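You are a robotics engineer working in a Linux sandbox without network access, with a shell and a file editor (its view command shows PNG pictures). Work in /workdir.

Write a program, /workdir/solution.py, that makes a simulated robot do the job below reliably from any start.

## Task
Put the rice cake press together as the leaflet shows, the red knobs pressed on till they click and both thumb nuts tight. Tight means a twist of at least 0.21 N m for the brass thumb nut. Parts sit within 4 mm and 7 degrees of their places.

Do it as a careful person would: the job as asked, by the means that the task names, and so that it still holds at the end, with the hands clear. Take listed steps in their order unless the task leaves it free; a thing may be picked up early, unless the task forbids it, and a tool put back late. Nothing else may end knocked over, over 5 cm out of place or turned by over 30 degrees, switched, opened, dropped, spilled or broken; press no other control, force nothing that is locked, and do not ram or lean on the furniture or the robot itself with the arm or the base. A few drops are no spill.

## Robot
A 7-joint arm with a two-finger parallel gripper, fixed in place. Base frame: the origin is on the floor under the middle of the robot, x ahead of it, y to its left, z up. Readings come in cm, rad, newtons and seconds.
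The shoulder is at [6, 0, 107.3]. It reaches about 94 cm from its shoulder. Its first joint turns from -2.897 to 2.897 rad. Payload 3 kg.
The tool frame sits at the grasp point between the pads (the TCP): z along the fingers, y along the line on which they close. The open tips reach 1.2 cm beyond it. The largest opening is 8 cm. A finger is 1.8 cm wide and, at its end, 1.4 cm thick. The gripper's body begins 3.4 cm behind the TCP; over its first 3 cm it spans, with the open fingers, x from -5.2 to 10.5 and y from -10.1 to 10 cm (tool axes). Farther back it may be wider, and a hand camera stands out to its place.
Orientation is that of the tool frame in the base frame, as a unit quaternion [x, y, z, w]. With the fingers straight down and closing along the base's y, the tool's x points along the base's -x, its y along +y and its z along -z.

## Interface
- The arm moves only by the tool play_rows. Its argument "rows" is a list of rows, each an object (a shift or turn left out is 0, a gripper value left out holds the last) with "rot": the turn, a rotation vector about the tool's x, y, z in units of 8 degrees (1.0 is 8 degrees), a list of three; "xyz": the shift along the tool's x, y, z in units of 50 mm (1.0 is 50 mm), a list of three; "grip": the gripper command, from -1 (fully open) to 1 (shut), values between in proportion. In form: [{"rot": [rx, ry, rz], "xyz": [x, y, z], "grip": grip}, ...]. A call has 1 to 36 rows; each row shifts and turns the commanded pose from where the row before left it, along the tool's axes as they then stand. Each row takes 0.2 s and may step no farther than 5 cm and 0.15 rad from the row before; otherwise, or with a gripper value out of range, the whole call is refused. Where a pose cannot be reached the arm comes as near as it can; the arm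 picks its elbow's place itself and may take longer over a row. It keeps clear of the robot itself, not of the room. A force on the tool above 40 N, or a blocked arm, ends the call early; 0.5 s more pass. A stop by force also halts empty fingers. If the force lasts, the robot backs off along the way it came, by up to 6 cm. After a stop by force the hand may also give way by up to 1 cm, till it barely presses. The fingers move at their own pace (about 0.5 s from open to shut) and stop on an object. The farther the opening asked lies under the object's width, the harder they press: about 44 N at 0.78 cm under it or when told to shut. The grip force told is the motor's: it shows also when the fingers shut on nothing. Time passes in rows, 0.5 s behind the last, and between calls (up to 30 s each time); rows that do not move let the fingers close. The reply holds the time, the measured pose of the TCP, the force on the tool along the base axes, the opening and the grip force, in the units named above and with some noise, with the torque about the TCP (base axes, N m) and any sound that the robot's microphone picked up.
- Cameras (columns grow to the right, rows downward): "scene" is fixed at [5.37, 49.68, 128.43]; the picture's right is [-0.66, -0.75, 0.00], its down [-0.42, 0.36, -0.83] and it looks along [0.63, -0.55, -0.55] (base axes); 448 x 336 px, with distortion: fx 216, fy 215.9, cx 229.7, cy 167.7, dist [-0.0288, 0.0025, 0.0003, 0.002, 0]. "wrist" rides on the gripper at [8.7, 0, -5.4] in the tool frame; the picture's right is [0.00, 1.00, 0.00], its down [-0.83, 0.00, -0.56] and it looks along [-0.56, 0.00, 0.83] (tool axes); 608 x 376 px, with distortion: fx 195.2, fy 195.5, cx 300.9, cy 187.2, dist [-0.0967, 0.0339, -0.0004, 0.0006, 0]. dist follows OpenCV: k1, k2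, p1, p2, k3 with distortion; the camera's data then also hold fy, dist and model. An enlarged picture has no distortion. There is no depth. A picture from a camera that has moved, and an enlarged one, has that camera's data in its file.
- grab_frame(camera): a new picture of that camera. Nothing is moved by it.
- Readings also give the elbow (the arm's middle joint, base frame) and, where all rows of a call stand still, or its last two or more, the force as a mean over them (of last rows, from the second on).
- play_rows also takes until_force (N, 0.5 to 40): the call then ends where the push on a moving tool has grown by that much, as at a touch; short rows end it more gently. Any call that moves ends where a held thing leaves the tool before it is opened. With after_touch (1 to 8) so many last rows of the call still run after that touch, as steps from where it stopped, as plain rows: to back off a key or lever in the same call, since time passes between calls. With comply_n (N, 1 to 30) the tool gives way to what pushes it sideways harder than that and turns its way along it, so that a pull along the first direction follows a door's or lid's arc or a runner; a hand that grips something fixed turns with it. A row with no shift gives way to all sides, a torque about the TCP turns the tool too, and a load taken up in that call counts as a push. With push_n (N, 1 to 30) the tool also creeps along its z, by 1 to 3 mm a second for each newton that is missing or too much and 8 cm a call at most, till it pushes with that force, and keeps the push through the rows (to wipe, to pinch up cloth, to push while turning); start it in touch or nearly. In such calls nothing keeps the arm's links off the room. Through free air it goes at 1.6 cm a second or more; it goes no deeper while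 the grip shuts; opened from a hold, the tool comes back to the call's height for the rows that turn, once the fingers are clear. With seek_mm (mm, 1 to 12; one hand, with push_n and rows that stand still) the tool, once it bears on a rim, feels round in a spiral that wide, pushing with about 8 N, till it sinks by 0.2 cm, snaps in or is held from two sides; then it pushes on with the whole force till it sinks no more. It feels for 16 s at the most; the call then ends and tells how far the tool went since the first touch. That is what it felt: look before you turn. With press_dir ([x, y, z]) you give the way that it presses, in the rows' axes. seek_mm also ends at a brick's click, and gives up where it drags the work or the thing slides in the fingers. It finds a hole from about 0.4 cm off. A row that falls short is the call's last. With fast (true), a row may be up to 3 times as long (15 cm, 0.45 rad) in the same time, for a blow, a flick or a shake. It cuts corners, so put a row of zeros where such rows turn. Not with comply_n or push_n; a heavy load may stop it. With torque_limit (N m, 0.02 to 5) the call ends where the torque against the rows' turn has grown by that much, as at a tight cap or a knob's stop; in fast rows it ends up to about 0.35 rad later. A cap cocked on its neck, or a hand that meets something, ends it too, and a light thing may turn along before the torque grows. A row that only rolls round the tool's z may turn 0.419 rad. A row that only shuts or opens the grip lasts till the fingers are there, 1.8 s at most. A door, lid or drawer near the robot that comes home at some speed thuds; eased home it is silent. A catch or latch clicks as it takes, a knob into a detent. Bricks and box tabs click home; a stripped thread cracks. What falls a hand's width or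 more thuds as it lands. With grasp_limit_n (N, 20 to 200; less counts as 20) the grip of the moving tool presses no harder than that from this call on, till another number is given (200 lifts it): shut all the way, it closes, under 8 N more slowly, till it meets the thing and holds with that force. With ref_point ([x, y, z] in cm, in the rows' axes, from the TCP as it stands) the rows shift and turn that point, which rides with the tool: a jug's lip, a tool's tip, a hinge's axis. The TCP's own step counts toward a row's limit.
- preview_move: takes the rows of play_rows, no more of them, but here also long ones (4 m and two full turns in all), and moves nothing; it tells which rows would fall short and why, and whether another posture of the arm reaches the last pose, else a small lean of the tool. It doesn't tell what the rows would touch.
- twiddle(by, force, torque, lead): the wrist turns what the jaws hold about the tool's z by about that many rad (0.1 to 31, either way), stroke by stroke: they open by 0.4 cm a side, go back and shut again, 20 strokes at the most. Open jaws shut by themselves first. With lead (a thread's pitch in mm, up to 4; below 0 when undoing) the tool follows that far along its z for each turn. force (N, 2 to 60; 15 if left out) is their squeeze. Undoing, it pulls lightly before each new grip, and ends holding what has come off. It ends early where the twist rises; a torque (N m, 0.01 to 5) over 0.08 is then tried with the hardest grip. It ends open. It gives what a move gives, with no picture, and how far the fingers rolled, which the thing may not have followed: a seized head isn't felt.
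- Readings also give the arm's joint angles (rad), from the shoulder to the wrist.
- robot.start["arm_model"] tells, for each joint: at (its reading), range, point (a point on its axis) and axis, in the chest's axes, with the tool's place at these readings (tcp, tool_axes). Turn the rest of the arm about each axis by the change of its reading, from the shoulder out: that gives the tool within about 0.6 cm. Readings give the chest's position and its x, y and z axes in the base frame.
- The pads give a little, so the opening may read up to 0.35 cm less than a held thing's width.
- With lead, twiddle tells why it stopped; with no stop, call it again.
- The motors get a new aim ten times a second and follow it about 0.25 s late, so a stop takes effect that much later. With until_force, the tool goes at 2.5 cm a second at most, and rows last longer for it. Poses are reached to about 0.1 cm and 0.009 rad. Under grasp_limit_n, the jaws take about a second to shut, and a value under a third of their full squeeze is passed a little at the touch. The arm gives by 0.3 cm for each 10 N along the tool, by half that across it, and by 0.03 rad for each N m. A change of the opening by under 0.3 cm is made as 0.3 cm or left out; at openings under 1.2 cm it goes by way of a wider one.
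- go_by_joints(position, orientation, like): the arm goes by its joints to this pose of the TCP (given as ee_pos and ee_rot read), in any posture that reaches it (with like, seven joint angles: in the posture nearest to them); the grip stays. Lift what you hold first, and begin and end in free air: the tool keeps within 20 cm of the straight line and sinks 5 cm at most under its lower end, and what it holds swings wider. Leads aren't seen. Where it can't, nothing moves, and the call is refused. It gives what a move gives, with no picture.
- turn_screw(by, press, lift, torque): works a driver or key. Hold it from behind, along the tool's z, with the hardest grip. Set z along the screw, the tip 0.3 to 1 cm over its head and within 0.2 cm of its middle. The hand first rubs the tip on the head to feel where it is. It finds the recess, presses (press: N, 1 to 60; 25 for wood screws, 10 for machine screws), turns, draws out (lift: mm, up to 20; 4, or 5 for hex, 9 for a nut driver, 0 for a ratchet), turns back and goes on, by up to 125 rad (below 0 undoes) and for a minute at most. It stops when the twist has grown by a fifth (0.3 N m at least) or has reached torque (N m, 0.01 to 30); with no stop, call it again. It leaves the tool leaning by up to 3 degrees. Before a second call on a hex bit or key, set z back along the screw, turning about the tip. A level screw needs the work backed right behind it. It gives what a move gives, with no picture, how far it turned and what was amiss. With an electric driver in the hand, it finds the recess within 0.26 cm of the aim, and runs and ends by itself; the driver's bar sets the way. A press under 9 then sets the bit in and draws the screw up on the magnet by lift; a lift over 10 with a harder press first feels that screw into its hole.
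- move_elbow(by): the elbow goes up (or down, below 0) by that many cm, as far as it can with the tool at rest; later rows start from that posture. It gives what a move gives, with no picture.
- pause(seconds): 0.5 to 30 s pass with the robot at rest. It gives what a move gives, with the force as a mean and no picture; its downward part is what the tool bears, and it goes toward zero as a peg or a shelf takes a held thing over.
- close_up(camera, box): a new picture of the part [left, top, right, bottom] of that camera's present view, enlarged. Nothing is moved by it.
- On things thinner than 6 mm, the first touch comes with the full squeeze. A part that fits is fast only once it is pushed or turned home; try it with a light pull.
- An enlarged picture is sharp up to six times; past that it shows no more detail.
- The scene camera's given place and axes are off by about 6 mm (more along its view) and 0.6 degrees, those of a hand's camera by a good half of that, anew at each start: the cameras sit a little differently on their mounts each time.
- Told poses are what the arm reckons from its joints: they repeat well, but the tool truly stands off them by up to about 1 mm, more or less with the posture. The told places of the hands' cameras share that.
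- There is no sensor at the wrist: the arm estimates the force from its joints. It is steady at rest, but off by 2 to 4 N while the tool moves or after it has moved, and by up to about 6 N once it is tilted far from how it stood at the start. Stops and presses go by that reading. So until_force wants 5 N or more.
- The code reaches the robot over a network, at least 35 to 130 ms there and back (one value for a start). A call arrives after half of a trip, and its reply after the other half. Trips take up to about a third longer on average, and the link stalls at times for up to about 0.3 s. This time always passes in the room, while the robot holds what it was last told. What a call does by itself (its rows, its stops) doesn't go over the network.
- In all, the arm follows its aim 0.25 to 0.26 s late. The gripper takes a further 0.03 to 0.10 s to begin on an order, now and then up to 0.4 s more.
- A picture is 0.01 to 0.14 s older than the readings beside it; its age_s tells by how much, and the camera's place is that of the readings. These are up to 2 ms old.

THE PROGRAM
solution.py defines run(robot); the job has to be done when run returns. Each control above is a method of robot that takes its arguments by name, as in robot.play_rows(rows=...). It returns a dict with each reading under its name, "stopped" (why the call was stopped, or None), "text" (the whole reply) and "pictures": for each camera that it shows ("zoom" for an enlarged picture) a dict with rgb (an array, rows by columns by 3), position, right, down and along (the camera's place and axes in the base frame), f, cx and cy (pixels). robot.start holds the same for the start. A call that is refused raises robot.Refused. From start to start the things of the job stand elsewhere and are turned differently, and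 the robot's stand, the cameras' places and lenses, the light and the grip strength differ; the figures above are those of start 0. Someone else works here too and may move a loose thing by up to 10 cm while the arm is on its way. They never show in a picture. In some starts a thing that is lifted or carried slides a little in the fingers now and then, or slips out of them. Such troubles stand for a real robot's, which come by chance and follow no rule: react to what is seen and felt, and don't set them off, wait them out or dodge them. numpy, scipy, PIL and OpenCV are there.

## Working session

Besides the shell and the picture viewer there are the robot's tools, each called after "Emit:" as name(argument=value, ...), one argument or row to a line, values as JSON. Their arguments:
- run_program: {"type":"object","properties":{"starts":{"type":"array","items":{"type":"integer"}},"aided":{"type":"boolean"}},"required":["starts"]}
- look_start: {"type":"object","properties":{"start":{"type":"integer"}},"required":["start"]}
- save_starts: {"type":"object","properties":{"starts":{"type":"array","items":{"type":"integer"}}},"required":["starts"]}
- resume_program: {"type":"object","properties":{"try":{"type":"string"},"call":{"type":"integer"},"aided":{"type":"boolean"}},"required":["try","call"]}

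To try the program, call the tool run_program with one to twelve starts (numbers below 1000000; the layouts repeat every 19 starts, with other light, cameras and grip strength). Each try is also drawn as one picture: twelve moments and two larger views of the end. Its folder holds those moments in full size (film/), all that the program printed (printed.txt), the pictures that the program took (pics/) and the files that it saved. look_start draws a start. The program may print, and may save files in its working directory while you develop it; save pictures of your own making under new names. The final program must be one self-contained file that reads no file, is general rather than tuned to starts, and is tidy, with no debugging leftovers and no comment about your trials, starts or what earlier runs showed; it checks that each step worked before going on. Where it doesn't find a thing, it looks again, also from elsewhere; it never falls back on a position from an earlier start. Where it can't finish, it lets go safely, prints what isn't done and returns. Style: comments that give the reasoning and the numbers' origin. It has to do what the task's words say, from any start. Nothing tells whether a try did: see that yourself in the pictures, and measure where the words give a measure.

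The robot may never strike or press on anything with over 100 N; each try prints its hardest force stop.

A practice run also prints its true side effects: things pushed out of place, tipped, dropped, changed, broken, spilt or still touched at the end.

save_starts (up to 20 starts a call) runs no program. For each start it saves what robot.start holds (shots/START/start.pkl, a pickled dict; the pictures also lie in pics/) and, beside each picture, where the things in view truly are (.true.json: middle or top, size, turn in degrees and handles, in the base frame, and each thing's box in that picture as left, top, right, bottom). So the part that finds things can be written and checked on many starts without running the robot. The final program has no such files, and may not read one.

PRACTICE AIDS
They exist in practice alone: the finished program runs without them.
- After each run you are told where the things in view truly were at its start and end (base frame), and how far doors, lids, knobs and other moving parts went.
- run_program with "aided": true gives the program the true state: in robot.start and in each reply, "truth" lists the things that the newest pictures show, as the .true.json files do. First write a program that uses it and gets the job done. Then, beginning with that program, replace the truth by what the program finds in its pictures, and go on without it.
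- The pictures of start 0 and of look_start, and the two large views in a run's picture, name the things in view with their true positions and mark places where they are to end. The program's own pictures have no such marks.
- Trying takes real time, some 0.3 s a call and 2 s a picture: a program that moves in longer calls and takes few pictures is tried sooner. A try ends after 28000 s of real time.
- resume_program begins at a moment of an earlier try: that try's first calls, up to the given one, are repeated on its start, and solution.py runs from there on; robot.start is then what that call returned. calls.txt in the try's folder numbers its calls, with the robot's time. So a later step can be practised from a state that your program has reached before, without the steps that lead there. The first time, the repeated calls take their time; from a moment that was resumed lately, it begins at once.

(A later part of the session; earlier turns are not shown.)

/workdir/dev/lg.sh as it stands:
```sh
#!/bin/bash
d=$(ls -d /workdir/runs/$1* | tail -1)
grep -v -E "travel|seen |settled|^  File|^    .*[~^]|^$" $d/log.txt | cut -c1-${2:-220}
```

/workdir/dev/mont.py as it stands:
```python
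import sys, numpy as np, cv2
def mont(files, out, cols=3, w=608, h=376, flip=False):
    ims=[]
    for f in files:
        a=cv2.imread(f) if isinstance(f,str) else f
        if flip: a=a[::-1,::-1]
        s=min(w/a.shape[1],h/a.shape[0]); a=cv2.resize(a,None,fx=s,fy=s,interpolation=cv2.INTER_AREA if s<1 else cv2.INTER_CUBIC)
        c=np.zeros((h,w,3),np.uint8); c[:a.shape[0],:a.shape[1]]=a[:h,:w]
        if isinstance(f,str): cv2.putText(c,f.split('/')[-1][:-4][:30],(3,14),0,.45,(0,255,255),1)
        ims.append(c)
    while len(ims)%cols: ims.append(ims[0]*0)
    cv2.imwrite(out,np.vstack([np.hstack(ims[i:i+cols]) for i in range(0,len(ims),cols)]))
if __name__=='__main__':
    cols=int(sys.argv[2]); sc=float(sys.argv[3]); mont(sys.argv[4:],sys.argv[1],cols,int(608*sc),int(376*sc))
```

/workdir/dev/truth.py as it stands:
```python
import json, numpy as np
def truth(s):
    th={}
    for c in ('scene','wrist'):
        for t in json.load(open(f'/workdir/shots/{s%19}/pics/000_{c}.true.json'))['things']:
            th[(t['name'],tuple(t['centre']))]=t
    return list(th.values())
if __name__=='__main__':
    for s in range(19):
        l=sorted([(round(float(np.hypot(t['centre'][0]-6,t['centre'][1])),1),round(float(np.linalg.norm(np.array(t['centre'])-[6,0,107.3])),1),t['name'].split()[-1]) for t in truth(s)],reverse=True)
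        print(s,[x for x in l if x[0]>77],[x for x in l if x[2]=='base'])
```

```bash
cd /workdir; cat src/80_job.py
```

```text
# ---------------------------------------------------------------- handling parts

class Hands:
    """Takes parts up and sets them down."""

    def __init__(self, arm, eye, scout):
        self.arm, self.eye, self.scout, self.room = arm, eye, scout, arm.room
        self.sight = None                   # where in the tool frame the camera last saw the load
        self.drags = 0

    def take(self, thing, choose):
        """Looks at a loose part and picks it up by the grasp that `choose` gives for what is seen."""
        arm, kind = self.arm, thing.kind
        planned, before = choose(), thing.pose.place
        self.scout.locate(thing, planned)
        grasp = choose()
        if grasp is None:
            # Where there was only just room, a millimetre of the closer look decides it the other way.
            if flat_distance(thing.pose.place, before) > 0.3:
                raise Trouble(f"the hand has no room at the {kind}")
            grasp = planned.shifted(thing.pose.place - before)
        log("grasp", kind, round(twist(grasp)), round(grasp.tilt), round(span(grasp), 1))  #dbg
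        self.close_on(thing, grasp)
        arm.rise(4.0 if kind == "tube" else 1.5)                # off its peg, or off the table

    def close_on(self, thing, grasp):
        """Comes down on a part and grips it."""
        arm, kind = self.arm, thing.kind
        # A part looks the same when turned about its axis, so its frame is made to match the hand's.
        if kind in REVERSIBLE and grasp.axis(2) @ thing.pose.axis(2) > 0.01:
            thing.pose = turned_over(kind, thing.pose)
        thing.pose = spun(thing.pose, grasp.axis(1))
        tips = grasp.place[2] - tips_under(grasp.tilt)
        width, opening = width_of(kind, None if thing.fallen else tips - thing.pose.place[2]), gape(kind)
        if kind in SLABS:                   # each finger halves the gap to the next bar
            opening = width + np.clip(self.room.without([thing]).gaps([grasp], finger_boxes(width), arm=False)[0], 0.25, 0.8)
        # With the tips just over the part, a last look tells whether it is still there.
        up = UP - grasp.axis(1)[2] * grasp.axis(1)
        near = thing.points()[np.linalg.norm(thing.points() - grasp.place, axis=1) < 6.0]
        over = grasp.shifted((near[:, 2].max() - tips + 0.5) / up[2] * up)
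        arm.travel(over, rest=2, opening=opening)
        ways = (1,) if kind in SLABS or thing.fallen else (0, 1)        # a bar's ends are out of the picture
        shifts = shifts_in(thing.pose.axis(0) * (0 in ways), thing.pose.axis(1), 0.5, 0.05)
        pose, support = fit([self.eye.between()], "fallen " + kind if thing.fallen else kind, thing.pose, ways, shifts)
        log("last look", (thing.pose.inv() * pose).place, round(support, 2))  #dbg
        if support < 0.3 or flat_distance(pose.place, thing.pose.place) > 0.3:
            raise Trouble(f"the {kind} has moved")
        arm.settle(over, within=0.08)
        if arm.lower(grasp.place[2], 0.3, 8.0, up) > 0.25:
            raise Trouble(f"the fingers met something on the way to the {kind}")
        arm.settle(grasp, within=0.06)
        arm.grip(0.0)
        log("gripped", kind, arm.opening, arm.reply["finger_force"])  #dbg
        if not -0.4 < arm.opening - width < 0.3:
            raise Trouble(f"the fingers did not close on the {kind}")
        # The pads have centred the part and turned it parallel to themselves.
        hold = arm.pose.inv() * thing.pose
        arm.load, arm.width = thing, width
        arm.hold = Pose(hold.place * [1, 0, 1], Rotation.from_rotvec(hold.turn.as_rotvec() * Y))
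        if not thing.fallen:
            self.sight = self.see_load(arm.hold)

    def see_load(self, hold):
        """The pose in the tool frame at which the camera sees the part in the fingers."""
        view = self.eye.between()
        expected = view.tool * hold
        pose, support = fit_upright(view, self.arm.load.kind, expected, -1.3, 0.6)
        change = expected.inv() * pose  #dbg
        log("hold", self.arm.load.kind, change.place, change.turn.as_rotvec(degrees=True)[1].round(1), round(support, 2), self.arm.opening, "SLID" * int(abs(change.place[2]) > 0.2))  #dbg
        return view.tool.inv() * pose if support > 0.3 else hold

    def check_hold(self):
        """Sees how the part has slid or pivoted in the fingers since the last look, and allows for it."""
        sight = self.see_load(self.sight)
        change = self.sight.inv() * sight
        self.arm.hold, self.sight = self.arm.hold * Pose(change.place * [1, 0, 1], change.turn), sight

    def free_spots(self, later):
        """Places for the part in the hand, the nearer and more open the sooner."""
        thing, bench = self.arm.load, self.scout.bench
        room, kind = self.room.without([thing]), thing.kind
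        others = cKDTree(np.vstack([room.points(), later.points()])[:, :2])
        spots = []
        for x, y, yaw in itertools.product(range(-51, 52, 3), range(-21, 28, 3), (0, 45, 90, 135) if kind in SLABS else (0,)):
            spot = bench * standing([x, y, 0.0], yaw)
            outline = spot.apply(SHELLS[kind][::5] * [1, 1, 0])
            free = min(others.query(outline[:, :2])[0].min(), room.leaflet_gap(outline).min() - 3.0)
            if free > (1.8 if kind in SLABS else 3.3) and 40 < flat_distance(spot.place, SHOULDER) < 78 and \
                    min(depth_in(room.table, point) for point in outline) > (1.5 if kind in SLABS else 4.5):
                spots.append((flat_distance(spot.place, self.arm.pose.place) - 6 * min(free, 10.0), spot))
        return [spot for _, spot in sorted(spots, key=lambda spot: spot[0])]

    def set_aside(self, later):
        """Stands the part in the hand on a free spot, where the hand also has room in the room `later`."""
        arm, thing = self.arm, self.arm.load
        room, kind = self.room.without([thing]), thing.kind
        if not thing.fallen:
            self.check_hold()
        hold, lean = set_down(kind, arm.hold) if thing.fallen else (arm.hold, 0.0)
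        for spot in self.free_spots(later):
            tool, mark = best_pose(room, kind, spot, hold, twist(arm.pose))
            if mark > 0 and all(best_pose(r, kind, spot, hold_for(kind, 0))[1] > (kind not in SLABS) for r in (room, later)):
                break
        else:
            raise Trouble("there is no free spot on the table")
        if thing.fallen:                    # the hand is carried upright, and tilted only over the spot
            arm.travel(self.scout.clear_of_all(Pose(tool.place, hand_down(tool.yaw))))
        arm.travel(tool.shifted(1.0 * UP), rest=1)
        left = arm.lower(tool.place[2] - (0.6 if thing.fallen else 0.1))
        log("aside", kind, spot.place, round(left, 2), "tilt", round(tool.tilt), round(arm.pose.tilt), "lean", round(lean), "q", np.array(arm.reply["joint angles"]))  #dbg
        self.let_go()
        thing.pose = standing(spot.place, tool.yaw)
        arm.rise(max(height_of(kind) - TIPS[kind] + 0.8, 2.0), 0.6)
        if thing.fallen and not self.scout.inspect(thing):
            raise Trouble(f"the {kind} has rolled away")

    def drag(self, thing):
        """Draws a part that cannot be gripped toward the open, with shut fingertips on its top."""
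        arm = self.arm
        drags = list(itertools.islice(drags_for(self.room, thing), 3))
        if not drags:
            raise Trouble(f"the hand cannot get at the {thing.kind}")
        tool, shift = drags[self.drags % len(drags)]            # each time another way
        self.drags += 1
        arm.travel(tool.shifted(1.0 * UP), rest=1, opening=0.0)
        left = arm.lower(tool.place[2] - 0.8, 0.1, 6.0)
        stopped = arm.follow(line(arm.pose, arm.pose.shifted(shift), 0.3), until_force=15.0)
        log("DRAG", thing.kind, shift, round(left, 2), stopped)  #dbg
        arm.rise(3.0)
        thing.pose = thing.pose.shifted(shift / 2)
        if not self.scout.inspect(thing):
            raise Trouble(f"the {thing.kind} has rolled away")

    def let_go(self):
        thing, self.arm.load = self.arm.load, None
        thing.pose = self.arm.pose * self.arm.hold
        self.arm.grip(gape(thing.kind))


# ---------------------------------------------------------------- the job

# what a round part goes onto, and the height of that thing's foot over the table
TARGETS = {"ring": ("cup", 1.3), "tamper": ("ring", 1.3), "tube": ("post", 0.0), "knob": ("pin", 1.3),
           "nut": ("post", 0.0)}
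SEATED = {"tamper": "stem", "nut": "wheel"}     # parts that look different on their seats
PLAY = {"nut": 0.75, "knob": 0.15}              # how far over its seat a nut meets its thread, a knob its catch
LEAD = 1.25                                 # mm, the pitch of the posts' M8 thread
TIGHT = 0.32                                # N m: the 0.21 asked for and the 0.1 that a reading may be off


class Job:
    def __init__(self, robot):
        self.robot = robot
        self.room = Room()
        self.arm = Arm(robot, self.room)
        self.eye = Eye(robot, self.arm)
        self.scout = Scout(robot, self.arm, self.eye, self.room)
        self.hands = Hands(self.arm, self.eye, self.scout)
        self.due = None                     # the kind of part and the seat that are being worked on
        self.begun = None                   # the part that is on its guide there, but not yet home

    def seat(self, kind, x):
        return self.scout.base.pose * Pose([x, 0.0, STEPS[kind][2]])

    def room_for(self, kind):
        """The room with the press built up to this kind of part, and without the loose parts."""
        room = self.room.without([thing for thing in self.room.things if thing.kind in STEPS])
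        for other in list(STEPS)[:list(STEPS).index(kind) + 1]:
            room.things += [Thing(other, self.seat(other, x)) for x in STEPS[other][0]]
        return room

    # ------------------------------------------------------------ getting hold of the next part

    def move_aside(self, thing):
        self.hands.take(thing, lambda: any_grasp(self.room, thing, twist(self.arm.pose)))
        self.hands.set_aside(self.room_for(thing.kind))

    def fetch_early(self):
        """Moves the parts that the growing press would shut in, such as between itself and the leaflet."""
        for thing in [thing for kind in ROUND for thing in self.room.loose(kind)]:
            if thing not in self.room.things or flat_distance(thing.pose.place, self.scout.base.pose.place) > 32:
                continue
            later = self.room_for(thing.kind)
            for bold in (False, True):
                if any_grasp(later, thing, bold=bold) is not None:
                    break
                if any_grasp(self.room, thing, bold=bold) is not None:
                    log("EARLY", thing.kind, thing.pose.place)  #dbg
                    self.move_aside(thing)
                    break

    def in_the_way(self, thing):
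        """A loose part that has to go before the hand can get at this one, or None."""
        near = sorted((other for kind in ROUND for other in self.room.loose(kind) if other is not thing),
                      key=lambda other: flat_distance(other.pose.place, thing.pose.place))[:6]
        for count in (1, 2, 3):
            for group in itertools.combinations(near, count):
                if any_grasp(self.room.without(group), thing) is not None:
                    for other in group:
                        if any_grasp(self.room, other) is not None:
                            return other
        return None

    def clear(self, things):
        """Gets one of these parts to a better spot, or else what is in its way; failing that, drags one."""
        movable = itertools.chain((thing for thing in things if (thing.kind in ROUND or thing.fallen)
                                   and any_grasp(self.room, thing) is not None), filter(None, map(self.in_the_way, things)))
        thing = next(movable, None)
        log("CLEAR", things[0].kind, thing and thing.kind, thing and thing.pose.place)  #dbg
        if thing is None:
            self.hands.drag(things[self.hands.drags % len(things)])
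        else:
            self.move_aside(thing)

    def tidy(self):
        """Stands up the fallen parts. One that is hemmed in can wait until it is due, unless it is on the press."""
        press = cKDTree(np.vstack([thing.points() for thing in self.room.things if thing.fitted])[:, :2])
        for _ in range(6):
            fallen = [thing for thing in self.room.things if thing.fallen and not thing.fitted and
                      (press.query(thing.points()[:, :2])[0].min() < 1.0 or any_grasp(self.room, thing) is not None)]
            if not fallen:
                return
            self.clear(fallen)

    def fetch(self, kind, x):
        """Picks up a part of this kind so that it can go to its seat, if need be by way of a better spot."""
        room, seat = self.room, self.seat(kind, x)
        for _ in range(5):
            things = sorted(room.loose(kind), key=lambda thing: flat_distance(thing.pose.place, SHOULDER))
            if not things:
                raise Trouble(f"no {kind} is to be seen")
            for thing in things:
                if grasp_for_seat(room, thing, seat) is not None:
                    return self.hands.take(thing, lambda: grasp_for_seat(room, thing, seat, twist(self.arm.pose)))
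            self.clear(things)
        raise Trouble(f"the hand cannot get at any {kind}")

    # ------------------------------------------------------------ fitting it

    def aim(self, kind, x):
        """Measures the seat of the part in the hand and goes over it; returns the part's pose there."""
        arm, scout = self.arm, self.scout
        seat = self.seat(kind, x)
        tool, mark = best_pose(self.room.without([arm.load]), kind, lowest(kind, seat), arm.hold, twist(arm.pose))
        if tool is None:
            raise Trouble(f"the seat of the {kind} is out of reach")
        if kind in SLABS:
            scout.measure_posts(tool.turn)
            seat = self.seat(kind, x)
            seat = standing(seat.place, wrap(seat.yaw, tool.yaw - 90, 180))
        else:
            feature, foot = TARGETS[kind]
            found = scout.measure(feature, scout.base.pose * Pose([x, 0.0, foot]), tool.turn)
            seat = standing(at_height(found.place, seat.place[2]), tool.yaw)
        log("aim", kind, round(twist(tool)), round(tool.tilt), round(mark, 2))  #dbg
        self.hands.check_hold()
        arm.travel(self.tool_at(seat, STEPS[kind][1][0] + 1.5), rest=2)
        self.hands.check_hold()
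        return seat

    def tool_at(self, seat, level):
        """The tool's pose that has its load over a seat, with its foot `level` over the table."""
        return Pose(at_height(seat.place, TABLE + level), seat.turn) * self.arm.hold.inv()

    def slide(self, z):
        """Lowers the part along what it is on until the TCP is at `z`; returns what is left of the way.

        Rubbing can stop the arm too, so it goes on for as long as it gains ground.
        """
        arm = self.arm
        while arm.pose.place[2] - z > 0.12:
            before = arm.pose.place[2]
            arm.lower(z, 0.4 if before - z > 0.7 else 0.1, 10.0)
            if before - arm.pose.place[2] < 0.1:
                break
        return arm.pose.place[2] - z

    def thread(self, seat, level):
        """Gets the part in the hand onto what it meets `level` over the table; returns whether it is on."""
        arm, kind = self.arm, self.arm.load.kind
        ends = POSTS if kind in SLABS else np.zeros((1, 3))

        def depth():
            return TABLE + level - (arm.pose * arm.hold).apply(ends)[:, 2].max()

        if depth() > 0.25:
            return True
        over = self.tool_at(seat, level + (0.35 if kind in SLABS else 0.2))
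        if self.slide(over.place[2]) < 0.3:
            arm.settle(over, arm.hold.apply(ends), 0.06 if kind in SLABS else 0.03 if kind == "ring" else 0.045)
        arm.lower(self.tool_at(seat, level - (0.6 if kind in SLABS else 0.45)).place[2], 0.07)
        if kind in SLABS:
            # An end that catches is not felt, since the bar pivots between the pads; but it is seen.
            self.hands.check_hold()
            for radius in (0.12, 0.2, 0.3):
                log("thread", kind, level, "depth", round(depth(), 2))  #dbg
                if depth() < 0.25:
                    log("STIR", radius)  #dbg
                    arm.stir(radius, 0.4)
                    self.hands.check_hold()
                else:  #dbg
                    break  #dbg
            bar = arm.pose * arm.hold
            if depth() > 0.25 and np.ptp(bar.apply(ends)[:, 2]) > 0.3:
                arm.move(standing(bar.place, bar.yaw) * arm.hold.inv(), 0.1, rest=1)
        elif depth() < 0.25:
            log("thread", kind, level, "depth", round(depth(), 2))  #dbg
            arm.push(8.0, 3, seek_mm=3.0)
            log("SOUGHT", kind, (seat.inv() * arm.pose * arm.hold).place, (seat.inv() * arm.pose * arm.hold).turn.as_rotvec(degrees=True), round(depth(), 2))  #dbg
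        return depth() > 0.25

    def lower_home(self, seat):
        """Takes the part in the hand down its guide and lets go; a nut goes only as far as its thread."""
        arm, thing = self.arm, self.arm.load
        _, meets, home = STEPS[thing.kind]
        if all(self.thread(seat, level) for level in meets):
            # It goes down as far as the hand has room, and slides what is left.
            stops = [self.tool_at(seat, home + z) for z in np.arange(0.0, 4.0, 0.2)]
            stop = stops[int(np.argmax(self.room.without([thing]).gaps(stops, HAND) > 0.35))]
            self.slide(stop.place[2] + PLAY.get(thing.kind, 0.0) + 0.4)
            left = self.slide(stop.place[2] - 0.05)
            log("home", thing.kind, round(stop.place[2] - stops[0].place[2], 2), round(left, 2), arm.reply["force"])  #dbg
            if thing.kind == "knob":
                self.press()
            elif thing.kind not in SLABS and left > PLAY.get(thing.kind, 0.0) + 0.3:
                arm.push(8.0, 3, seek_mm=2.0)
                log("SOUGHT low", thing.kind, round(arm.pose.place[2] - stop.place[2], 2))  #dbg
        self.hands.let_go()

    def press(self):
        """Presses on the knob, harder step by step, until it clicks."""
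        arm = self.arm
        for force in (10.0, 15.0, 20.0, 25.0, 30.0):
            if "snap" not in arm.heard:
                arm.push(force, 8)
                log("press", force, arm.pose.place[2], arm.reply["force"])  #dbg
        arm.push(2.0, 5)
        if "snap" not in arm.heard:         # the push ends at 30 N; the arm stops by itself at 40
            arm.lower(arm.pose.place[2] - 1.3, 0.05, 34.0)
            arm.push(2.0, 5)

    def find_on_guide(self, thing, seat):
        """Looks for a part on its seat and above it, up to where it was let go; returns its pose or None."""
        arm, kind = self.arm, thing.kind
        highest = max(thing.pose.place[2] - seat.place[2], 0.0) + 0.6
        if flat_distance(arm.pose.place, seat.place) > 1.5 or arm.pose.place[2] > thing.pose.place[2] + height_of(kind) + 3.0:
            over = seat.shifted((highest + height_of(kind) - TIPS[kind]) * UP)
            arm.travel(self.seat_grasp(thing, over), rest=2, opening=gape(kind))
        view, seat = self.eye.between(), standing(seat.place, wrap(seat.yaw, arm.pose.yaw - 90, 180) if kind in SLABS else arm.pose.yaw)
        fits = [fit_upright(view, SEATED.get(kind, kind), seat.shifted(z * UP), -0.4, 0.9) for z in np.arange(0.0, highest, 1.2)]
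        pose, support = max(fits, key=lambda found: found[1])
        log("after", kind, (seat.inv() * pose).place, round(support, 2), (seat.inv() * pose).turn.as_rotvec(degrees=True)[1].round(1))  #dbg
        return pose if support > 0.3 else None

    def seat_grasp(self, thing, pose):
        """A grasp on a part that is at this pose on its guide."""
        for tilt in tilts_for(thing.kind):
            tool, mark = best_pose(self.room.without([thing]), thing.kind, pose, hold_for(thing.kind, tilt), twist(self.arm.pose))
            if mark > 0:
                return tool
        raise Trouble(f"the hand has no room at the seat of the {thing.kind}")

    def bring_home(self, thing, seat):
        """Works a part down its guide, with a new grip each time, until it is seen on its seat."""
        arm, kind = self.arm, thing.kind
        for _ in range(4):
            if arm.load is not None:
                self.lower_home(seat)
            pose = self.find_on_guide(thing, seat)
            if pose is None:
                self.begun = None
                self.scout.lose(thing)
                raise Trouble(f"the {kind} is not seen on its seat")
            # The job allows 4 mm; the camera tells a height to 1.5 mm.
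            if pose.place[2] - seat.place[2] < 0.22 + PLAY.get(kind, 0.0) and (kind != "knob" or "snap" in arm.heard):
                thing.pose, self.begun = seat, None
                return
            log("REGRIP", kind)  #dbg
            thing.pose = pose
            if kind == "tube" and pose.place[2] < lowest(kind, seat).place[2]:
                pose = lowest(kind, seat).shifted(-1.6 * UP)
            self.hands.close_on(thing, self.seat_grasp(thing, standing(pose.place, pose.yaw)))
            arm.rise(0.3, 0.1)
        raise Trouble(f"the {kind} sticks on its way down")

    def twist_of(self, tool):
        """The twist that the nut between the jaws withstands.

        The reading drifts with the joints' angles, so the same turn is made with open jaws first.
        """
        arm = self.arm
        readings = []
        for opening in (gape("nut"), 0.0):
            arm.move(tool, rest=1)
            arm.grip(opening)
            for turn in (0.06, 0.12, 0.18, 0.24):
                arm.move(tool.nudged(np.append(np.zeros(5), turn)), rest=2)
                readings.append(arm.reply["moment"][2])
        arm.grip(gape("nut"))
        log("twist", readings)  #dbg
        return max(np.subtract(readings[4:], readings[:4]))

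    def screw(self, nut):
        """Turns down the nut, which is on its thread, until it is seen on the bar and felt to be tight."""
        arm = self.arm
        for _ in range(8):
            tool = standing(nut.pose.place, arm.pose.yaw) * hold_for("nut", 0).inv()
            if flat_distance(arm.pose.place, tool.place) > 0.5 or arm.pose.place[2] > tool.place[2] + 1.5:
                tool = best_pose(self.room.without([nut]), "nut", nut.pose, hold_for("nut", 0))[0]
                arm.travel(tool.shifted(3.0 * UP), rest=2, opening=gape("nut"))
            pose = self.find_on_guide(nut, nut.pose)
            if pose is None:
                raise Trouble("the nut is not seen on its post")
            height = pose.place[2] - nut.pose.place[2]
            tool = tool.shifted(max(height, 0.0) * UP)
            arm.settle(tool, within=0.05)
            if height < 0.15 and arm.stalled and self.twist_of(tool) > TIGHT:
                return
            arm.twiddle(by=31.0, force=15.0, torque=0.3, lead=LEAD)
        raise Trouble("the nut does not get tight")

    # ------------------------------------------------------------ the whole of it

    def begin(self, thing):
        """Takes up a part as begun if it is upright over the seat that is due, and low enough to be guided."""
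        kind, x = self.due
        if (thing.kind == kind and flat_distance(thing.pose.place, self.seat(kind, x).place) < 0.8
                and thing.pose.axis(2)[2] > 0.95 and thing.pose.place[2] < TABLE + STEPS[kind][1][0] - 0.1):
            self.begun, thing.fitted, thing.fallen = thing, True, False
        return thing is self.begun

    def free_hand(self):
        """Gets the hand out and empty."""
        arm, thing = self.arm, self.arm.load
        if thing is None:
            arm.grip(min(arm.opening + 1.0, 8.0))
        else:
            thing.pose = arm.pose * arm.hold
            if self.begin(thing):           # pulling it back up could jam it
                self.hands.let_go()
            elif not arm.holding():
                self.scout.lose(thing)
                arm.load = None
        arm.back_out()
        if arm.load is not None:
            self.hands.set_aside(self.room_for(thing.kind))

    def insist(self, action):
        """Does something; after each trouble anew, with an empty hand and a new look over the table."""
        for attempt in range(8):
            try:
                if attempt:
                    self.free_hand()
                    if self.scout.explored:
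                        self.scout.survey()
                return action()
            except (Trouble, self.robot.Refused) as trouble:
                print(f"{trouble}; trying again")
                log("TROUBLE", trouble, self.arm.pose.place, self.arm.opening)  #dbg
                last = trouble
        raise Trouble(last)

    def fit_part(self, kind, x):
        """Gets a part of this kind onto the seat at `x` along the base."""
        seat = self.seat(kind, x)
        if self.begun is None and not any(map(self.begin, self.room.loose(kind))):
            self.tidy()
            self.fetch_early()
            self.fetch(kind, x)
            seat, self.arm.heard = self.aim(kind, x), ""
            if not self.thread(seat, STEPS[kind][1][0]):
                raise Trouble(f"the {kind} did not go on")
            self.begun, self.arm.load.fitted = self.arm.load, True
        thing = self.begun
        self.bring_home(thing, seat)
        return thing

    def step(self, kind, x):
        self.due = kind, x
        thing = self.insist(lambda: self.fit_part(kind, x))
        if kind == "nut":
            self.insist(lambda: self.screw(thing))
        self.arm.back_out(max(height_of(kind) - TIPS[kind] + 0.8, 2.0))
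```

```bash
cd /workdir; cat dev/tail.py; cat dev/build.py; dev/lg.sh 036_start13 150 | grep -E "SABO|TROUBLE|inspect|CLEAR|aside|DRAG|=====" | tail -70
```

```text
# ================================================================ development only
import pickle, time, os, sys, traceback, json
np.set_printoptions(suppress=True, linewidth=250, precision=2)
DEV = dict(calls=0, t=0.0, n=0, f=None)

def log(*a):
    if DEV['f'] is None: DEV['f'] = open('log.txt', 'w')
    print('%4d %5.0f' % (DEV['calls'], DEV['t']), *a, file=DEV['f'], flush=True)

def log_reply(r):
    DEV['t'] = r['t']
    extra = {k: v for k, v in r.items() if k not in ('stopped', 'text', 't', 'ee_pos', 'ee_rot', 'force', 'moment', 'grip_width', 'finger_force', 'joint angles', 'elbow', "joints allow a turn about the tool's z of", 'chest position', 'chest axes', 'pictures', 'arm_model', 'truth', 'mean force')}
    extra = {k: v for k, v in extra.items() if 'times; it has' not in k and not k.startswith('stopped in') and k != 'stops so far'}
    if r['stopped'] or extra: log('   !', (r['stopped'] or '')[:70], r['ee_pos'], r['force'], r['grip_width'], extra)

def tilt_of(p): return float(np.degrees(np.arcsin(p.axis(2) @ heading(p.yaw))))

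def slim(v):
    w = View.__new__(View); w.__dict__.update(v.__dict__); w.image = np.clip(v.image * 80, 0, 255).astype(np.uint8); return w.__dict__ | dict(camera=(v.camera.place, v.camera.turn.as_quat()), tool=(v.tool.place, v.tool.turn.as_quat()))

def keep(tag, views):
    os.makedirs('views', exist_ok=True)
    pickle.dump([slim(v) for v in views], open('views/%04d_%s.pkl' % (DEV['calls'], tag.replace(' ', '_')), 'wb'))

_find_fallen = find_fallen
def find_fallen(views, kind, floor, others):
    out = _find_fallen(views, kind, floor, others); ims = []; os.makedirs('fits', exist_ok=True)
    for v in views:
        im = (v.image * np.array([160, 120, 76]) * .85).clip(0, 255).astype(np.uint8)[..., ::-1].copy()
        for p in Trace(v, 'fallen ' + kind, out[0]).pixels: cv2.circle(im, (int(round(p[0])), int(round(p[1]))), 1, (255, 0, 255), -1)
        ims.append(cv2.resize(im, (400, 248), interpolation=cv2.INTER_AREA))
    cv2.imwrite('fits/%04d_inspect_%s_%d.jpg' % (DEV['calls'], kind.replace(' ', ''), floor.place[2] - TABLE), np.hstack(ims))
    return out

_fit = fit
def fit(views, kind, pose, free, *a, **k):
    out = _fit(views, kind, pose, free, *a, **k)
    if len(a) < 2 and 'reaches' not in k:
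        os.makedirs('fits', exist_ok=True); v = views[0]
        im = (v.image * np.array([160, 120, 76]) * .85).clip(0, 255).astype(np.uint8)[..., ::-1].copy()
        for p in Trace(v, kind, out[0]).pixels: cv2.circle(im, (int(round(p[0])), int(round(p[1]))), 1, (255, 0, 255), -1)
        name = 'fits/%04d_%s_%s' % (DEV['calls'], sys._getframe(1).f_code.co_name, kind.replace(' ', ''))
        cv2.imwrite(name + '.jpg', im)
        pickle.dump((slim(v), kind, (pose.place, pose.turn.as_quat()), (out[0].place, out[0].turn.as_quat()), out[1]), open(name + '.pkl', 'wb'))
    return out

class Counted:
    def __init__(s, r): s.r = r; s.start = r.start; s.Refused = r.Refused
    def __getattr__(s, name):
        f = getattr(s.r, name)
        def g(**k):
            DEV['calls'] += 1
            return f(**k)
        return g

def P(p): return None if p is None else (p.place, p.turn.as_quat())
def UN(p): return None if p is None else Pose(p[0], Rotation.from_quat(p[1]))
def save(job, name):
    r = job.room; os.makedirs('state', exist_ok=True)
    pickle.dump(dict(calls=DEV['calls'], things=[{**t.__dict__, 'pose': P(t.pose)} for t in r.things], leaflets=[(P(p), w) for p, w in [r.leaflet] * (r.leaflet is not None)], clutter=r.clutter, table=r.table,
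                     mount=P(job.eye.mount), wood=job.eye.wood, lens=job.eye.lens, bench=P(job.scout.bench)), open('state/%s.pkl' % name, 'wb'))
    log('=====', name)

def load(robot, path):
    d = pickle.load(open(path, 'rb')); DEV['calls'] = d['calls']
    robot.start = dict(robot.start, pictures=dict(wrist=d['lens']))
    job = Job(robot); r = job.room
    for t in d['things']:
        th = Thing(t['kind'], None); th.__dict__.update(t); th.pose = UN(t['pose']); r.things.append(th)
    r.leaflet = [(UN(p), w) for p, w in d['leaflets']][0]; r.clutter = d['clutter']; r.table = d['table']
    job.eye.mount = UN(d['mount']); job.eye.wood = d['wood']; job.scout.bench = UN(d['bench']); job.scout.base = [t for t in r.things if t.kind == 'base'][0]
    job.scout.explored = True; job.scout.surveys = 1
    return job

def run(robot):
    robot = Counted(robot); t0 = time.time()
    names = [(k, i, x) for k in STEPS for i, x in enumerate(STEPS[k][0])]
    try:
        if RESUME:
            job = load(robot, RESUME); first = os.path.basename(RESUME)[:-4]
            names = names[[k.replace(' ', '') + str(i) for k, i, x in names].index(first):]
        else:
            job = Job(robot); job.insist(job.scout.explore)
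        for k, i, x in names:
            save(job, k.replace(' ', '') + str(i))
            if UNTIL == k.replace(' ', '') + str(i): break
            job.step(k, x)
        else:
            log('DONE'); job.arm.rise(8.0, 3.0)
    except Exception as e:
        log(traceback.format_exc()); print('FAILED', repr(e))
    log('real', round(time.time() - t0), 'cpu', round(time.process_time()))
import glob, sys, re
args = dict(a.split('=') for a in sys.argv[1:] if '=' in a)
src = ''.join(open(f).read() for f in sorted(glob.glob('/workdir/src/*.py')))
if 'final' in sys.argv:
    src = ''.join(l for l in src.splitlines(True) if not l.rstrip().endswith('#dbg'))
else:
    src += open('/workdir/dev/tail.py').read() + '\nRESUME = %r\nUNTIL = %r\nKINDS = %r\n' % (args.get('resume') and '/workdir/runs/%s/state/%s.pkl' % tuple(args['resume'].split(':')), args.get('until'), args.get('kinds'))
    if 'exp' in args: src += open('/workdir/dev/%s.py' % args['exp']).read()
open('/workdir/solution.py', 'w').write(src); compile(src, 'solution.py', 'exec')
 998  2043 DRAG knob [-1.5  2.6  0. ] 0.79 None
1007  2056 inspect knob [56.4 39.3 74. ] 0.0 -> [56.83 38.29 74.21] lean 2 0.68
1007  2056 CLEAR knob None None
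1010  2080 DRAG knob [ 2.6 -1.5  0. ] 0.8 None
1019  2094 inspect knob [58.1 37.5 74. ] 0.0 -> [56.82 38.22 74.18] lean 1 0.66
1019  2094 TROUBLE the hand cannot get at any knob [42.64 43.64 86.3 ] 7.99
1031  2113 CLEAR knob None None
1034  2142 DRAG knob [-2.6  1.5  0. ] 0.79 None
1043  2154 inspect knob [55.6 39.  74. ] 0.0 -> [56.45 38.34 74.24] lean 1 0.68
1043  2154 CLEAR knob None None
1046  2176 DRAG knob [-1.5  2.6  0. ] 0.82 None
1055  2191 inspect knob [55.7 39.6 74. ] 0.0 -> [56.43 38.37 74.23] lean 1 0.71
1055  2191 CLEAR knob None None
1058  2212 DRAG knob [ 2.6 -1.5  0. ] 0.79 None
1067  2226 inspect knob [57.7 37.6 74. ] 0.0 -> [56.51 38.3  74.19] lean 2 0.58
1067  2226 CLEAR knob None None
1070  2246 DRAG knob [-2.6  1.5  0. ] 0.79 None
1079  2259 inspect knob [55.2 39.  74. ] 0.0 -> [56.27 38.39 74.2 ] lean 1 0.85
1079  2259 CLEAR knob None None
1082  2278 DRAG knob [-1.5  2.6  0. ] 0.78 None
1091  2292 inspect knob [55.5 39.7 74. ] 0.0 -> [56.22 38.44 74.21] lean 1 0.72
1091  2292 TROUBLE the hand cannot get at any knob [39.71 44.97 91.43] 7.99
1103  2312 CLEAR knob None None
1106  2336 DRAG knob [ 2.6 -1.5  0. ] 0.77 None
1115  2350 inspect knob [57.6 37.7 74. ] 0.0 -> [56.98 37.95 74.23] lean 1 0.68
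1115  2350 CLEAR knob None None
1118  2370 DRAG knob [-2.6  1.5  0. ] 0.79 None
1127  2382 inspect knob [55.7 38.7 74. ] 0.0 -> [56.81 38.08 74.21] lean 1 0.74
1127  2382 CLEAR knob None None
1130  2403 DRAG knob [-1.5  2.6  0. ] 0.78 None
1139  2415 inspect knob [56.1 39.4 74. ] 0.0 -> [56.69 38.18 74.22] lean 1 0.74
1139  2415 CLEAR knob None None
1142  2435 DRAG knob [ 2.6 -1.5  0. ] 0.77 None
1151  2450 inspect knob [58.  37.4 74. ] 0.0 -> [57.66 37.49 74.25] lean 0 0.69
1151  2450 CLEAR knob None None
1154  2470 DRAG knob [-2.6  1.5  0. ] 0.8 None
1163  2485 inspect knob [56.4 38.2 74. ] 0.0 -> [56.74 37.9  74.22] lean 0 0.73
1163  2485 TROUBLE the hand cannot get at any knob [40.71 43.95 91.32] 7.99
1175  2504 CLEAR knob None None
1180  2532 DRAG knob [-1.5  2.6  0. ] 0.81 None
1189  2544 inspect knob [56.1 39.2 74. ] 0.0 -> [56.7  37.91 74.21] lean 0 0.77
1189  2544 CLEAR knob None None
1192  2564 DRAG knob [ 2.6 -1.5  0. ] 0.79 None
1201  2579 inspect knob [58.  37.2 74. ] 0.0 -> [56.78 37.86 73.94] lean 179 0.58
1201  2579 CLEAR knob None None
1204  2595 DRAG knob [-2.6  1.5  0. ] 0.82 None
1213  2607 inspect knob [55.5 38.6 73.9] 0.0 -> [56.75 37.87 74.22] lean 1 0.68
1213  2607 CLEAR knob None None
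1216  2628 DRAG knob [-1.5  2.6  0. ] 0.79 None
1225  2640 inspect knob [56.  39.2 74. ] 0.0 -> [56.72 37.9  74.24] lean 1 0.73
1225  2640 CLEAR knob None None
1228  2663 DRAG knob [ 2.6 -1.5  0. ] 0.77 None
1237  2677 inspect knob [58.  37.1 74. ] 0.0 -> [57.01 37.65 74.24] lean 1 0.63
1237  2677 TROUBLE the hand cannot get at any knob [42.65 43.3  86.23] 7.99
1249  2698 CLEAR knob None None
1252  2724 DRAG knob [-2.6  1.5  0. ] 0.79 None
1261  2736 inspect knob [55.8 38.4 74. ] 0.0 -> [56.82 37.76 74.23] lean 1 0.73
1261  2736 CLEAR knob None None
1264  2759 DRAG knob [-1.5  2.6  0. ] 0.81 None
1273  2772 inspect knob [56.1 39.1 74. ] 0.0 -> [56.8  37.79 74.19] lean 2 0.68
1273  2772 CLEAR knob None None
1276  2796 DRAG knob [ 2.6 -1.5  0. ] 0.8 None
1285  2810 inspect knob [58.1 37.  74. ] 0.0 -> [57.31 37.4  74.24] lean 0 0.72
1285  2810 CLEAR knob None None
1288  2831 DRAG knob [-2.6  1.5  0. ] 0.79 None
1297  2843 inspect knob [56.  38.2 74. ] 0.0 -> [57.18 37.46 74.21] lean 0 0.73
1297  2843 CLEAR knob None None
1300  2868 DRAG knob [-1.5  2.6  0. ] 0.79 None
1309  2880 inspect knob [56.4 38.8 74. ] 0.0 -> [56.72 38.05 74.24] lean 1 0.75
1309  2880 TROUBLE the hand cannot get at any knob [40.78 44.39 91.32] 7.99
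```

```bash
cd /workdir; dev/lg.sh 036_start13 150 | grep -E "SABO|TROUBLE|inspect|CLEAR|aside|DRAG|=====" | head -60; ls runs/036_start13 runs/036_start13/fits | tail -22; cat dev/dl.py
```

```text
  22    38 ===== plate0
  33    62 SABOTAGE knob [58.02 37.77 87.42]
  34    63 TROUBLE the knob slipped out [58.02 37.78 87.46] 0.0
  53   102 inspect knob [59.3 36.8 74. ] 0.0 -> [59.29 36.92 74.04] lean 90 0.75
  63   120 SABOTAGE nut [43.73 52.72 89.35]
  64   122 TROUBLE the nut slipped out [43.71 52.8  89.33] 0.0
  83   157 inspect knob [59.3 36.9 74. ] 0.0 -> [59.3  36.93 74.03] lean 91 0.72
  91   172 inspect nut [43.4 52.7 73.8] 0.0 -> [43.41 52.7  73.77] lean 4 0.52
 102   199 aside nut [22.2  74.76 73.  ] 0.1 tilt 8 8 lean 0 q [ 1.15  1.1   0.27  1.26 -0.32  0.68 -0.07]
 113   219 SABOTAGE plate [38.6  29.71 86.43]
 114   221 TROUBLE the plate slipped out [38.6  29.71 86.42] 0.0
 133   261 inspect knob [59.3 36.9 74. ] 0.0 -> [59.3  36.92 74.07] lean 90 0.74
 141   279 inspect plate [38.6 29.7 73.5] 0.0 -> [38.59 29.6  73.48] lean 0 0.89
 172   343 ===== ring0
 184   366 SABOTAGE ring [18.47 41.28 95.1 ]
 185   368 TROUBLE the ring slipped out [18.52 41.28 95.07] 0.0
 206   406 inspect ring [16.9 42.  74.2] 0.0 -> [16.94 41.98 74.15] lean 0 0.64
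 214   427 inspect knob [59.2 36.8 74. ] 0.0 -> [59.29 36.92 74.03] lean 91 0.73
 234   462 ===== ring1
 264   503 ===== ring2
 287   540 ===== ring3
 309   576 ===== tamper0
 321   599 SABOTAGE tamper [52.14 26.59 92.72]
 322   600 TROUBLE the tamper slipped out [52.13 26.62 92.73] 0.0
 342   641 inspect knob [59.3 36.8 74. ] 0.0 -> [59.31 36.92 74.07] lean 89 0.73
 350   654 inspect tamper [40.1 24.3 76.7] 0.0 -> [40.1  25.1  74.41] lean 107 0.88
 350   654 CLEAR tamper tamper [40.68 21.61 75.48]
 358   671 inspect tamper [40.1 25.1 74.4] 0.0 -> [40.1  25.09 74.41] lean 107 0.89
 368   702 aside tamper [12.09 45.58 73.  ] 0.54 tilt 40 40 lean 30 q [ 0.61  0.63  0.65  2.25  0.25  0.82 -2.42]
 380   721 inspect tamper [12.1 45.6 76.7] 0.0 -> [12.27 46.17 76.71] lean 0 0.9
 404   770 ===== tamper1
 431   815 ===== tamper2
 454   849 ===== tamper3
 477   888 ===== tube0
 491   911 SABOTAGE tube [24.26 57.96 96.39]
 492   912 TROUBLE the tube slipped out [24.31 57.94 96.39] 0.0
 511   942 inspect tube [22.1 58.3 79.4] 0.0 -> [22.11 58.35 79.33] lean 0 0.78
 519   961 inspect knob [59.2 36.8 74. ] 0.0 -> [59.28 36.92 74.06] lean 90 0.72
 542  1002 ===== tube1
 571  1044 ===== pressbar0
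 580  1060 SABOTAGE press bar [44.3  23.7  85.42]
 581  1062 TROUBLE the press bar slipped out [44.3  23.69 85.42] 0.0
 600  1096 inspect knob [59.3 36.8 74. ] 0.0 -> [59.3  36.92 74.04] lean 90 0.73
 608  1111 inspect press bar [39.9 24.7 73.6] 0.0 -> [39.94 24.63 73.59] lean 1 0.9
 643  1170 ===== knob0
 672  1227 ===== knob1
 700  1271 ===== knob2
 727  1313 ===== knob3
 727  1313 CLEAR knob None None
 730  1326 DRAG knob [-2.6  1.5  0. ] 0.85 None
 739  1341 inspect knob [58.  37.7 74. ] 0.0 -> [58.72 36.97 74.08] lean 89 0.67
 739  1341 CLEAR knob None None
 742  1357 DRAG knob [ 2.6 -1.5  0. ] 0.82 None
 751  1371 inspect knob [60.  36.2 74.1] 0.0 -> [58.4  37.04 74.06] lean 89 0.73
 751  1371 CLEAR knob None None
 754  1387 DRAG knob [-2.6  1.5  0. ] 0.85 None
 763  1400 inspect knob [57.1 37.8 74.1] 0.0 -> [57.43 37.22 74.01] lean 89 0.72
 763  1400 CLEAR knob None None
 766  1416 DRAG knob [-1.5  2.6  0. ] 0.9 None
 775  1429 inspect knob [56.7 38.5 74. ] 0.0 -> [57.29 37.22 74.06] lean 89 0.69
1007_inspect_knob_0.jpg
1019_inspect_knob_0.jpg
1043_inspect_knob_0.jpg
1055_inspect_knob_0.jpg
1067_inspect_knob_0.jpg
1079_inspect_knob_0.jpg
1091_inspect_knob_0.jpg
1115_inspect_knob_0.jpg
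1127_inspect_knob_0.jpg
1139_inspect_knob_0.jpg
1151_inspect_knob_0.jpg
1163_inspect_knob_0.jpg
1189_inspect_knob_0.jpg
1201_inspect_knob_0.jpg
1213_inspect_knob_0.jpg
1225_inspect_knob_0.jpg
1237_inspect_knob_0.jpg
1261_inspect_knob_0.jpg
1273_inspect_knob_0.jpg
1285_inspect_knob_0.jpg
1297_inspect_knob_0.jpg
1309_inspect_knob_0.jpg
exec(open('/workdir/dev/lib.py').read())
NAME={'wooden top bar':'top bar','white tamper':'tamper','steel mould ring':'ring','guide tube':'tube','red knob':'knob','green mould plate':'plate','yellow press bar':'press bar','brass thumb nut':'nut'}
def cases(kind=None):
    out=[]
    for f in sorted(glob.glob('/workdir/runs/034_start*/truth.pkl')):
        run=f.split('/')[-2]; b,a,n=pickle.load(open(f,'rb'))
        for i,t in enumerate(n):
            if (kind is None or NAME[t['name']]==kind) and glob.glob(f'/workdir/runs/{run}/views/*close{i:02d}.pkl'): out.append((run,i,t))
    return out
def room_of(st):
    r=Room(); r.table=st['table']; r.clutter=st['clutter']; r.leaflet=[(UN(p),w) for p,w in st['leaflets']][0]
    for t in st['things']:
        th=Thing(t['kind'],None); th.__dict__.update(t); th.pose=UN(t['pose']); r.things.append(th)
    return r
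log=lambda *a: None
```

```bash
cd /workdir; cat dev/lib.py; cat dev/e3.py; ls runs/036_start13 runs/036_start13/film
```

```text
import glob, pickle, sys, os, json, time
sys.path.insert(0,'/workdir/dev')
from truth import truth
from mont import mont
log=lambda *a: print(*a)
for f in sorted(glob.glob('/workdir/src/*.py')): exec(compile(open(f).read(),f,'exec'),globals())
np.set_printoptions(suppress=True,linewidth=200,precision=3)
S=[0,1,3,4,5,7,8,9,11,14,15,18]
M0=Pose([8.66,0,-5.37],Rotation.from_matrix(np.array([[0,1,0],[-.827,0,-.5622],[-.5622,0,.827]]).T))
def survey(s): return pickle.load(open(f'/workdir/runs/010_start{s}/survey.pkl','rb'))
def frame(s):
    g=[t for t in truth(s) if 'green' in t['name']][0]; c=np.array(g['centre']); y=g['yaw']+90
    if heading(y)@c<0: y+=180
    return c,wrap(y)
def show(img): return (img*np.array([160,120,76])).clip(0,255).astype(np.uint8)[...,::-1].copy()
def mkview(p,r,mount,wood):
    t=told_pose(p)*M0.inv()
    if r is not None: t=Pose(r['ee_pos'],t.turn)
    return View(p,t*mount,wood,t)
def overlay(v,kind,pose,k=1):
    im=show(v.image); im=cv2.resize(im,None,fx=k,fy=k,interpolation=cv2.INTER_CUBIC); t=Trace(v,kind,pose)
    for p in t.pixels: cv2.circle(im,tuple(np.round((p+.5)*k-.5).astype(int).tolist()),1,(255,0,255),-1)
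    return im
def unslim(d):
    v=View.__new__(View); v.__dict__.update(d); v.image=d['image'].astype(np.float32)/80
    v.camera=Pose(d['camera'][0],Rotation.from_quat(d['camera'][1])); v.tool=Pose(d['tool'][0],Rotation.from_quat(d['tool'][1])); return v
def views(run,tag,i=0): return [unslim(d) for d in pickle.load(open(sorted(glob.glob(f'/workdir/runs/{run}/views/*{tag}*.pkl'))[i],'rb'))]
def UN(p): return Pose(p[0],Rotation.from_quat(p[1]))
def state(run,name='plate0'): return pickle.load(open(f'/workdir/runs/{run}/state/{name}.pkl','rb'))
def loadfit(f):
    v,kind,p0,p1,s=pickle.load(open(f,'rb')); return unslim(v),kind,UN(p0),UN(p1),s

# sabotage: let the first part of each kind fall during its carry
_travel = Arm.travel
SAB = dict(done=set(), rng=None, kinds=KINDS.split(',') if KINDS else None)
def travel(self, goal, rest=0, opening=None):
    if SAB['rng'] is None: SAB['rng'] = np.random.default_rng(int(abs(self.pose.place[0] * 1000 + self.pose.place[1] * 100)))
    rng = SAB['rng']; th = self.load
    if th is not None and not th.fallen and not th.fitted and th.kind not in SAB['done'] and (SAB['kinds'] is None or th.kind.replace(' ', '') in SAB['kinds']):
        SAB['done'].add(th.kind)
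        way = self.route(goal, self.opening); n = int(rng.integers(3, 12)); n = min(n, len(way) - 1)
        poses = [self.pose] + way[:n + 1]
        steps = [a.inv() * b for a, b in zip(poses, poses[1:])]
        rows = [{"xyz": (s.place / 5).tolist(), "rot": (s.turn.as_rotvec(degrees=True) / 8).tolist()} for s in steps]
        rows[max(n - 1, 0)]['grip'] = float(max(1 - (self.opening + 1.6) / 4, -1))
        self.read(self.robot.play_rows(rows=rows)); log('SABOTAGE', th.kind, self.pose.place)
        self.grip(0.0); self.check(None)
    return _travel(self, goal, rest, opening)
Arm.travel = travel
runs/036_start13:
calls.txt
film
film.png
fits
log.txt
pics
printed.txt
solution.py
state
views

runs/036_start13/film:
00_0s.png
01_62s.png
02_134s.png
03_231s.png
04_400s.png
05_614s.png
06_1005s.png
07_1248s.png
08_1548s.png
09_1926s.png
10_2397s.png
11_2880s.png
```

View /workdir/runs/036_start13/fits/1079_inspect_knob_0.jpg

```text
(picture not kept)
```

```bash
cd /workdir; dev/lg.sh 036_start12 170 | sed -n '/===== nut0/,$p' | head -90
```

```text
1332  2630 ===== nut0
1334  2635 located nut [51.07 53.07 73.  ] 0.0 0.95
1334  2635 grasp nut 70 0 62.0
1336  2637 last look [ 0.04 -0.04  0.  ] 1.0
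1340  2643 gripped nut 2.96 26.5
1341  2643 hold nut [ 0.   -0.03  0.04] 0.0 0.89 2.96 
1343  2646 SABOTAGE nut [62.68 42.46 86.71]
1344  2647 TROUBLE the nut slipped out [62.69 42.44 86.68] 0.0
1355  2661 slab base [0.65]
1357  2665 measured post [64.09 -6.63 73.  ] [ 1.14 -0.32] 0.65 from [-0.  0. 12.]
1359  2668 measured post [68.54 24.   73.  ] [-0.25  0.47] 0.42 from [ 0.  -0.1 12. ]
1359  2668 TROUBLE a post of the press is not where it was [70.34 30.53 93.55] 0.0
1371  2684 slab base [0.44]
1379  2700 inspect nut [59.5 45.8 73.8] 0.0 -> [59.58 45.77 73.83] lean 3 0.57
1381  2707 located nut [59.55 45.76 73.  ] 0.0 0.94
1381  2707 grasp nut 103 0 62.8
1383  2709 last look [ 0.06 -0.07  0.  ] 1.0
1387  2715 gripped nut 2.85 26.5
1388  2715 hold nut [ 0.   -0.03  0.02] 0.0 0.97 2.85 
1391  2719 measured post [68.59 23.68 73.  ] [-0.2   0.15] 0.4 from [-0.  -0.7 12.1]
1391  2719 TROUBLE a post of the press is not where it was [68.73 31.79 95.79] 2.85
1393  2721 hold nut [ 0. -0. -0.] 0.0 0.86 2.85 
1395  2728 aside nut [50.35 21.1  73.  ] 0.11 tilt 0 0 lean 0 q [ 0.43  0.52  0.01  2.37 -0.04  0.26 -1.09]
1407  2745 slab base [0.85]
1409  2750 measured post [70.19 23.2  73.  ] [ 0.09 -0.07] 1.0 from [ 0.  -0.  11.9]
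1411  2753 measured post [64.3  -6.63 73.  ] [-0.04 -0.05] 1.0 from [-0.2  0.  11.9]
1411  2753 posts apart 30.408
1413  2757 located nut [50.22 21.11 73.  ] 0.0 0.98
1413  2757 grasp nut 76 0 41.9
1415  2760 last look [ 0.03 -0.07  0.  ] 0.92
1418  2765 gripped nut 2.92 26.4
1419  2765 hold nut [ 0.   -0.03  0.01] 0.0 0.88 2.92 
1422  2770 measured post [70.2  23.19 73.  ] [ 0.02 -0.  ] 0.96 from [-0.  -0.7 12. ]
1422  2770 aim nut 71 0 1.5
1423  2770 hold nut [0. 0. 0.] 0.0 0.88 2.92 
1425  2772 hold nut [-0.   -0.01 -0.  ] 0.0 0.94 2.92 
1429  2780    ! stopped in row 4: the force on the tool changed by as much as was aske [70.18, 23.22, 89.42] [0.6, 0.4, 2.2] 2.92 {}
1430  2781    ! stopped in row 2: the force on the tool changed by as much as was aske [70.18, 23.22, 89.42] [1.2, 0.4, 2.3] 2.92 {}
1430  2781 home nut 0.0 0.8 [1.2, 0.4, 2.3]
1432  2782 after nut [-0.    0.02  0.76] 0.77 0.0
1433  2782 after nut [-0.    0.02  0.76] 0.79 0.0
1434  2846    !  [70.16, 23.3, 89.06] [0.6, -1.9, -0.3] 4.55 {'fingers rolled': 19.024, 'strokes': 7}
1435  2846 after nut [ 0.   -0.07  0.35] 0.61 0.0
1438  2910    !  [70.18, 23.26, 88.74] [1.0, 0.0, -0.2] 4.66 {'fingers rolled': 15.708, 'strokes': 6}
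1439  2910 after nut [ 0.   -0.06  0.02] 0.69 0.0
1442  2946    ! the twist at the wrist rose to the torque asked for [70.16, 23.24, 88.62] [0.7, -0.6, -0.6] 4.55 {'fingers rolled': 3.211, 'strokes': 4}
1443  2946 after nut [0.   0.01 0.01] 0.66 0.0
1458  2965 twist [0.1, 0.02, 0.14, 0.14, 0.47, 0.71, 0.37, 0.44]
1459  2966 ===== nut1
1461  2970 located nut [72.32 41.46 73.  ] 0.0 0.92
1461  2970 grasp nut -38 0 70.4
1463  2972 last look [-0.04 -0.    0.  ] 0.89
1465  2976 gripped nut 2.74 26.4
1466  2976 hold nut [-0.   -0.03  0.03] 0.0 0.94 2.74 
1469  2983 measured post [64.25 -6.55 73.  ] [-0.05  0.08] 1.0 from [-0.3  0.6 12. ]
1469  2983 aim nut -77 0 1.5
1470  2983 hold nut [ 0.    0.01 -0.  ] 0.0 0.8 2.74 
1472  2986 hold nut [ 0.   -0.01 -0.01] 0.0 0.88 2.74 
1477  2994    ! stopped in row 3: the force on the tool changed by as much as was aske [64.26, -6.57, 89.41] [0.4, 0.6, 2.2] 2.74 {}
1478  2996    ! stopped in row 2: the force on the tool changed by as much as was aske [64.26, -6.57, 89.41] [0.1, 0.5, 2.9] 2.74 {}
1478  2996 home nut 0.0 0.74 [0.1, 0.5, 2.9]
1480  2997 after nut [ 0.   -0.01  0.73] 0.73 0.0
1481  2997 after nut [ 0.   -0.01  0.73] 0.71 0.0
1482  3058    !  [64.27, -6.54, 89.14] [0.8, -1.3, 1.6] 4.25 {'fingers rolled': 16.755, 'strokes': 6}
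1483  3058 after nut [ 0.   -0.02  0.41] 0.78 0.0
1484  3128    !  [64.17, -6.59, 88.74] [0.5, 0.0, -0.3] 4.25 {'fingers rolled': 18.85, 'strokes': 7}
1485  3128 after nut [ 0.   -0.05  0.02] 0.79 0.0
1487  3152    ! the twist at the wrist rose to the torque asked for [64.21, -6.54, 88.53] [0.9, -1.0, -0.3] 4.29 {'fingers rolled': 2.601, 'strokes': 3}
1488  3152 after nut [ 0.   -0.05 -0.  ] 0.65 0.0
1502  3170 twist [0.17, 0.13, 0.23, 0.12, 0.65, 0.57, 0.37, 0.51]
1503  3172 DONE
1504  3173 real 4710 cpu 665
```

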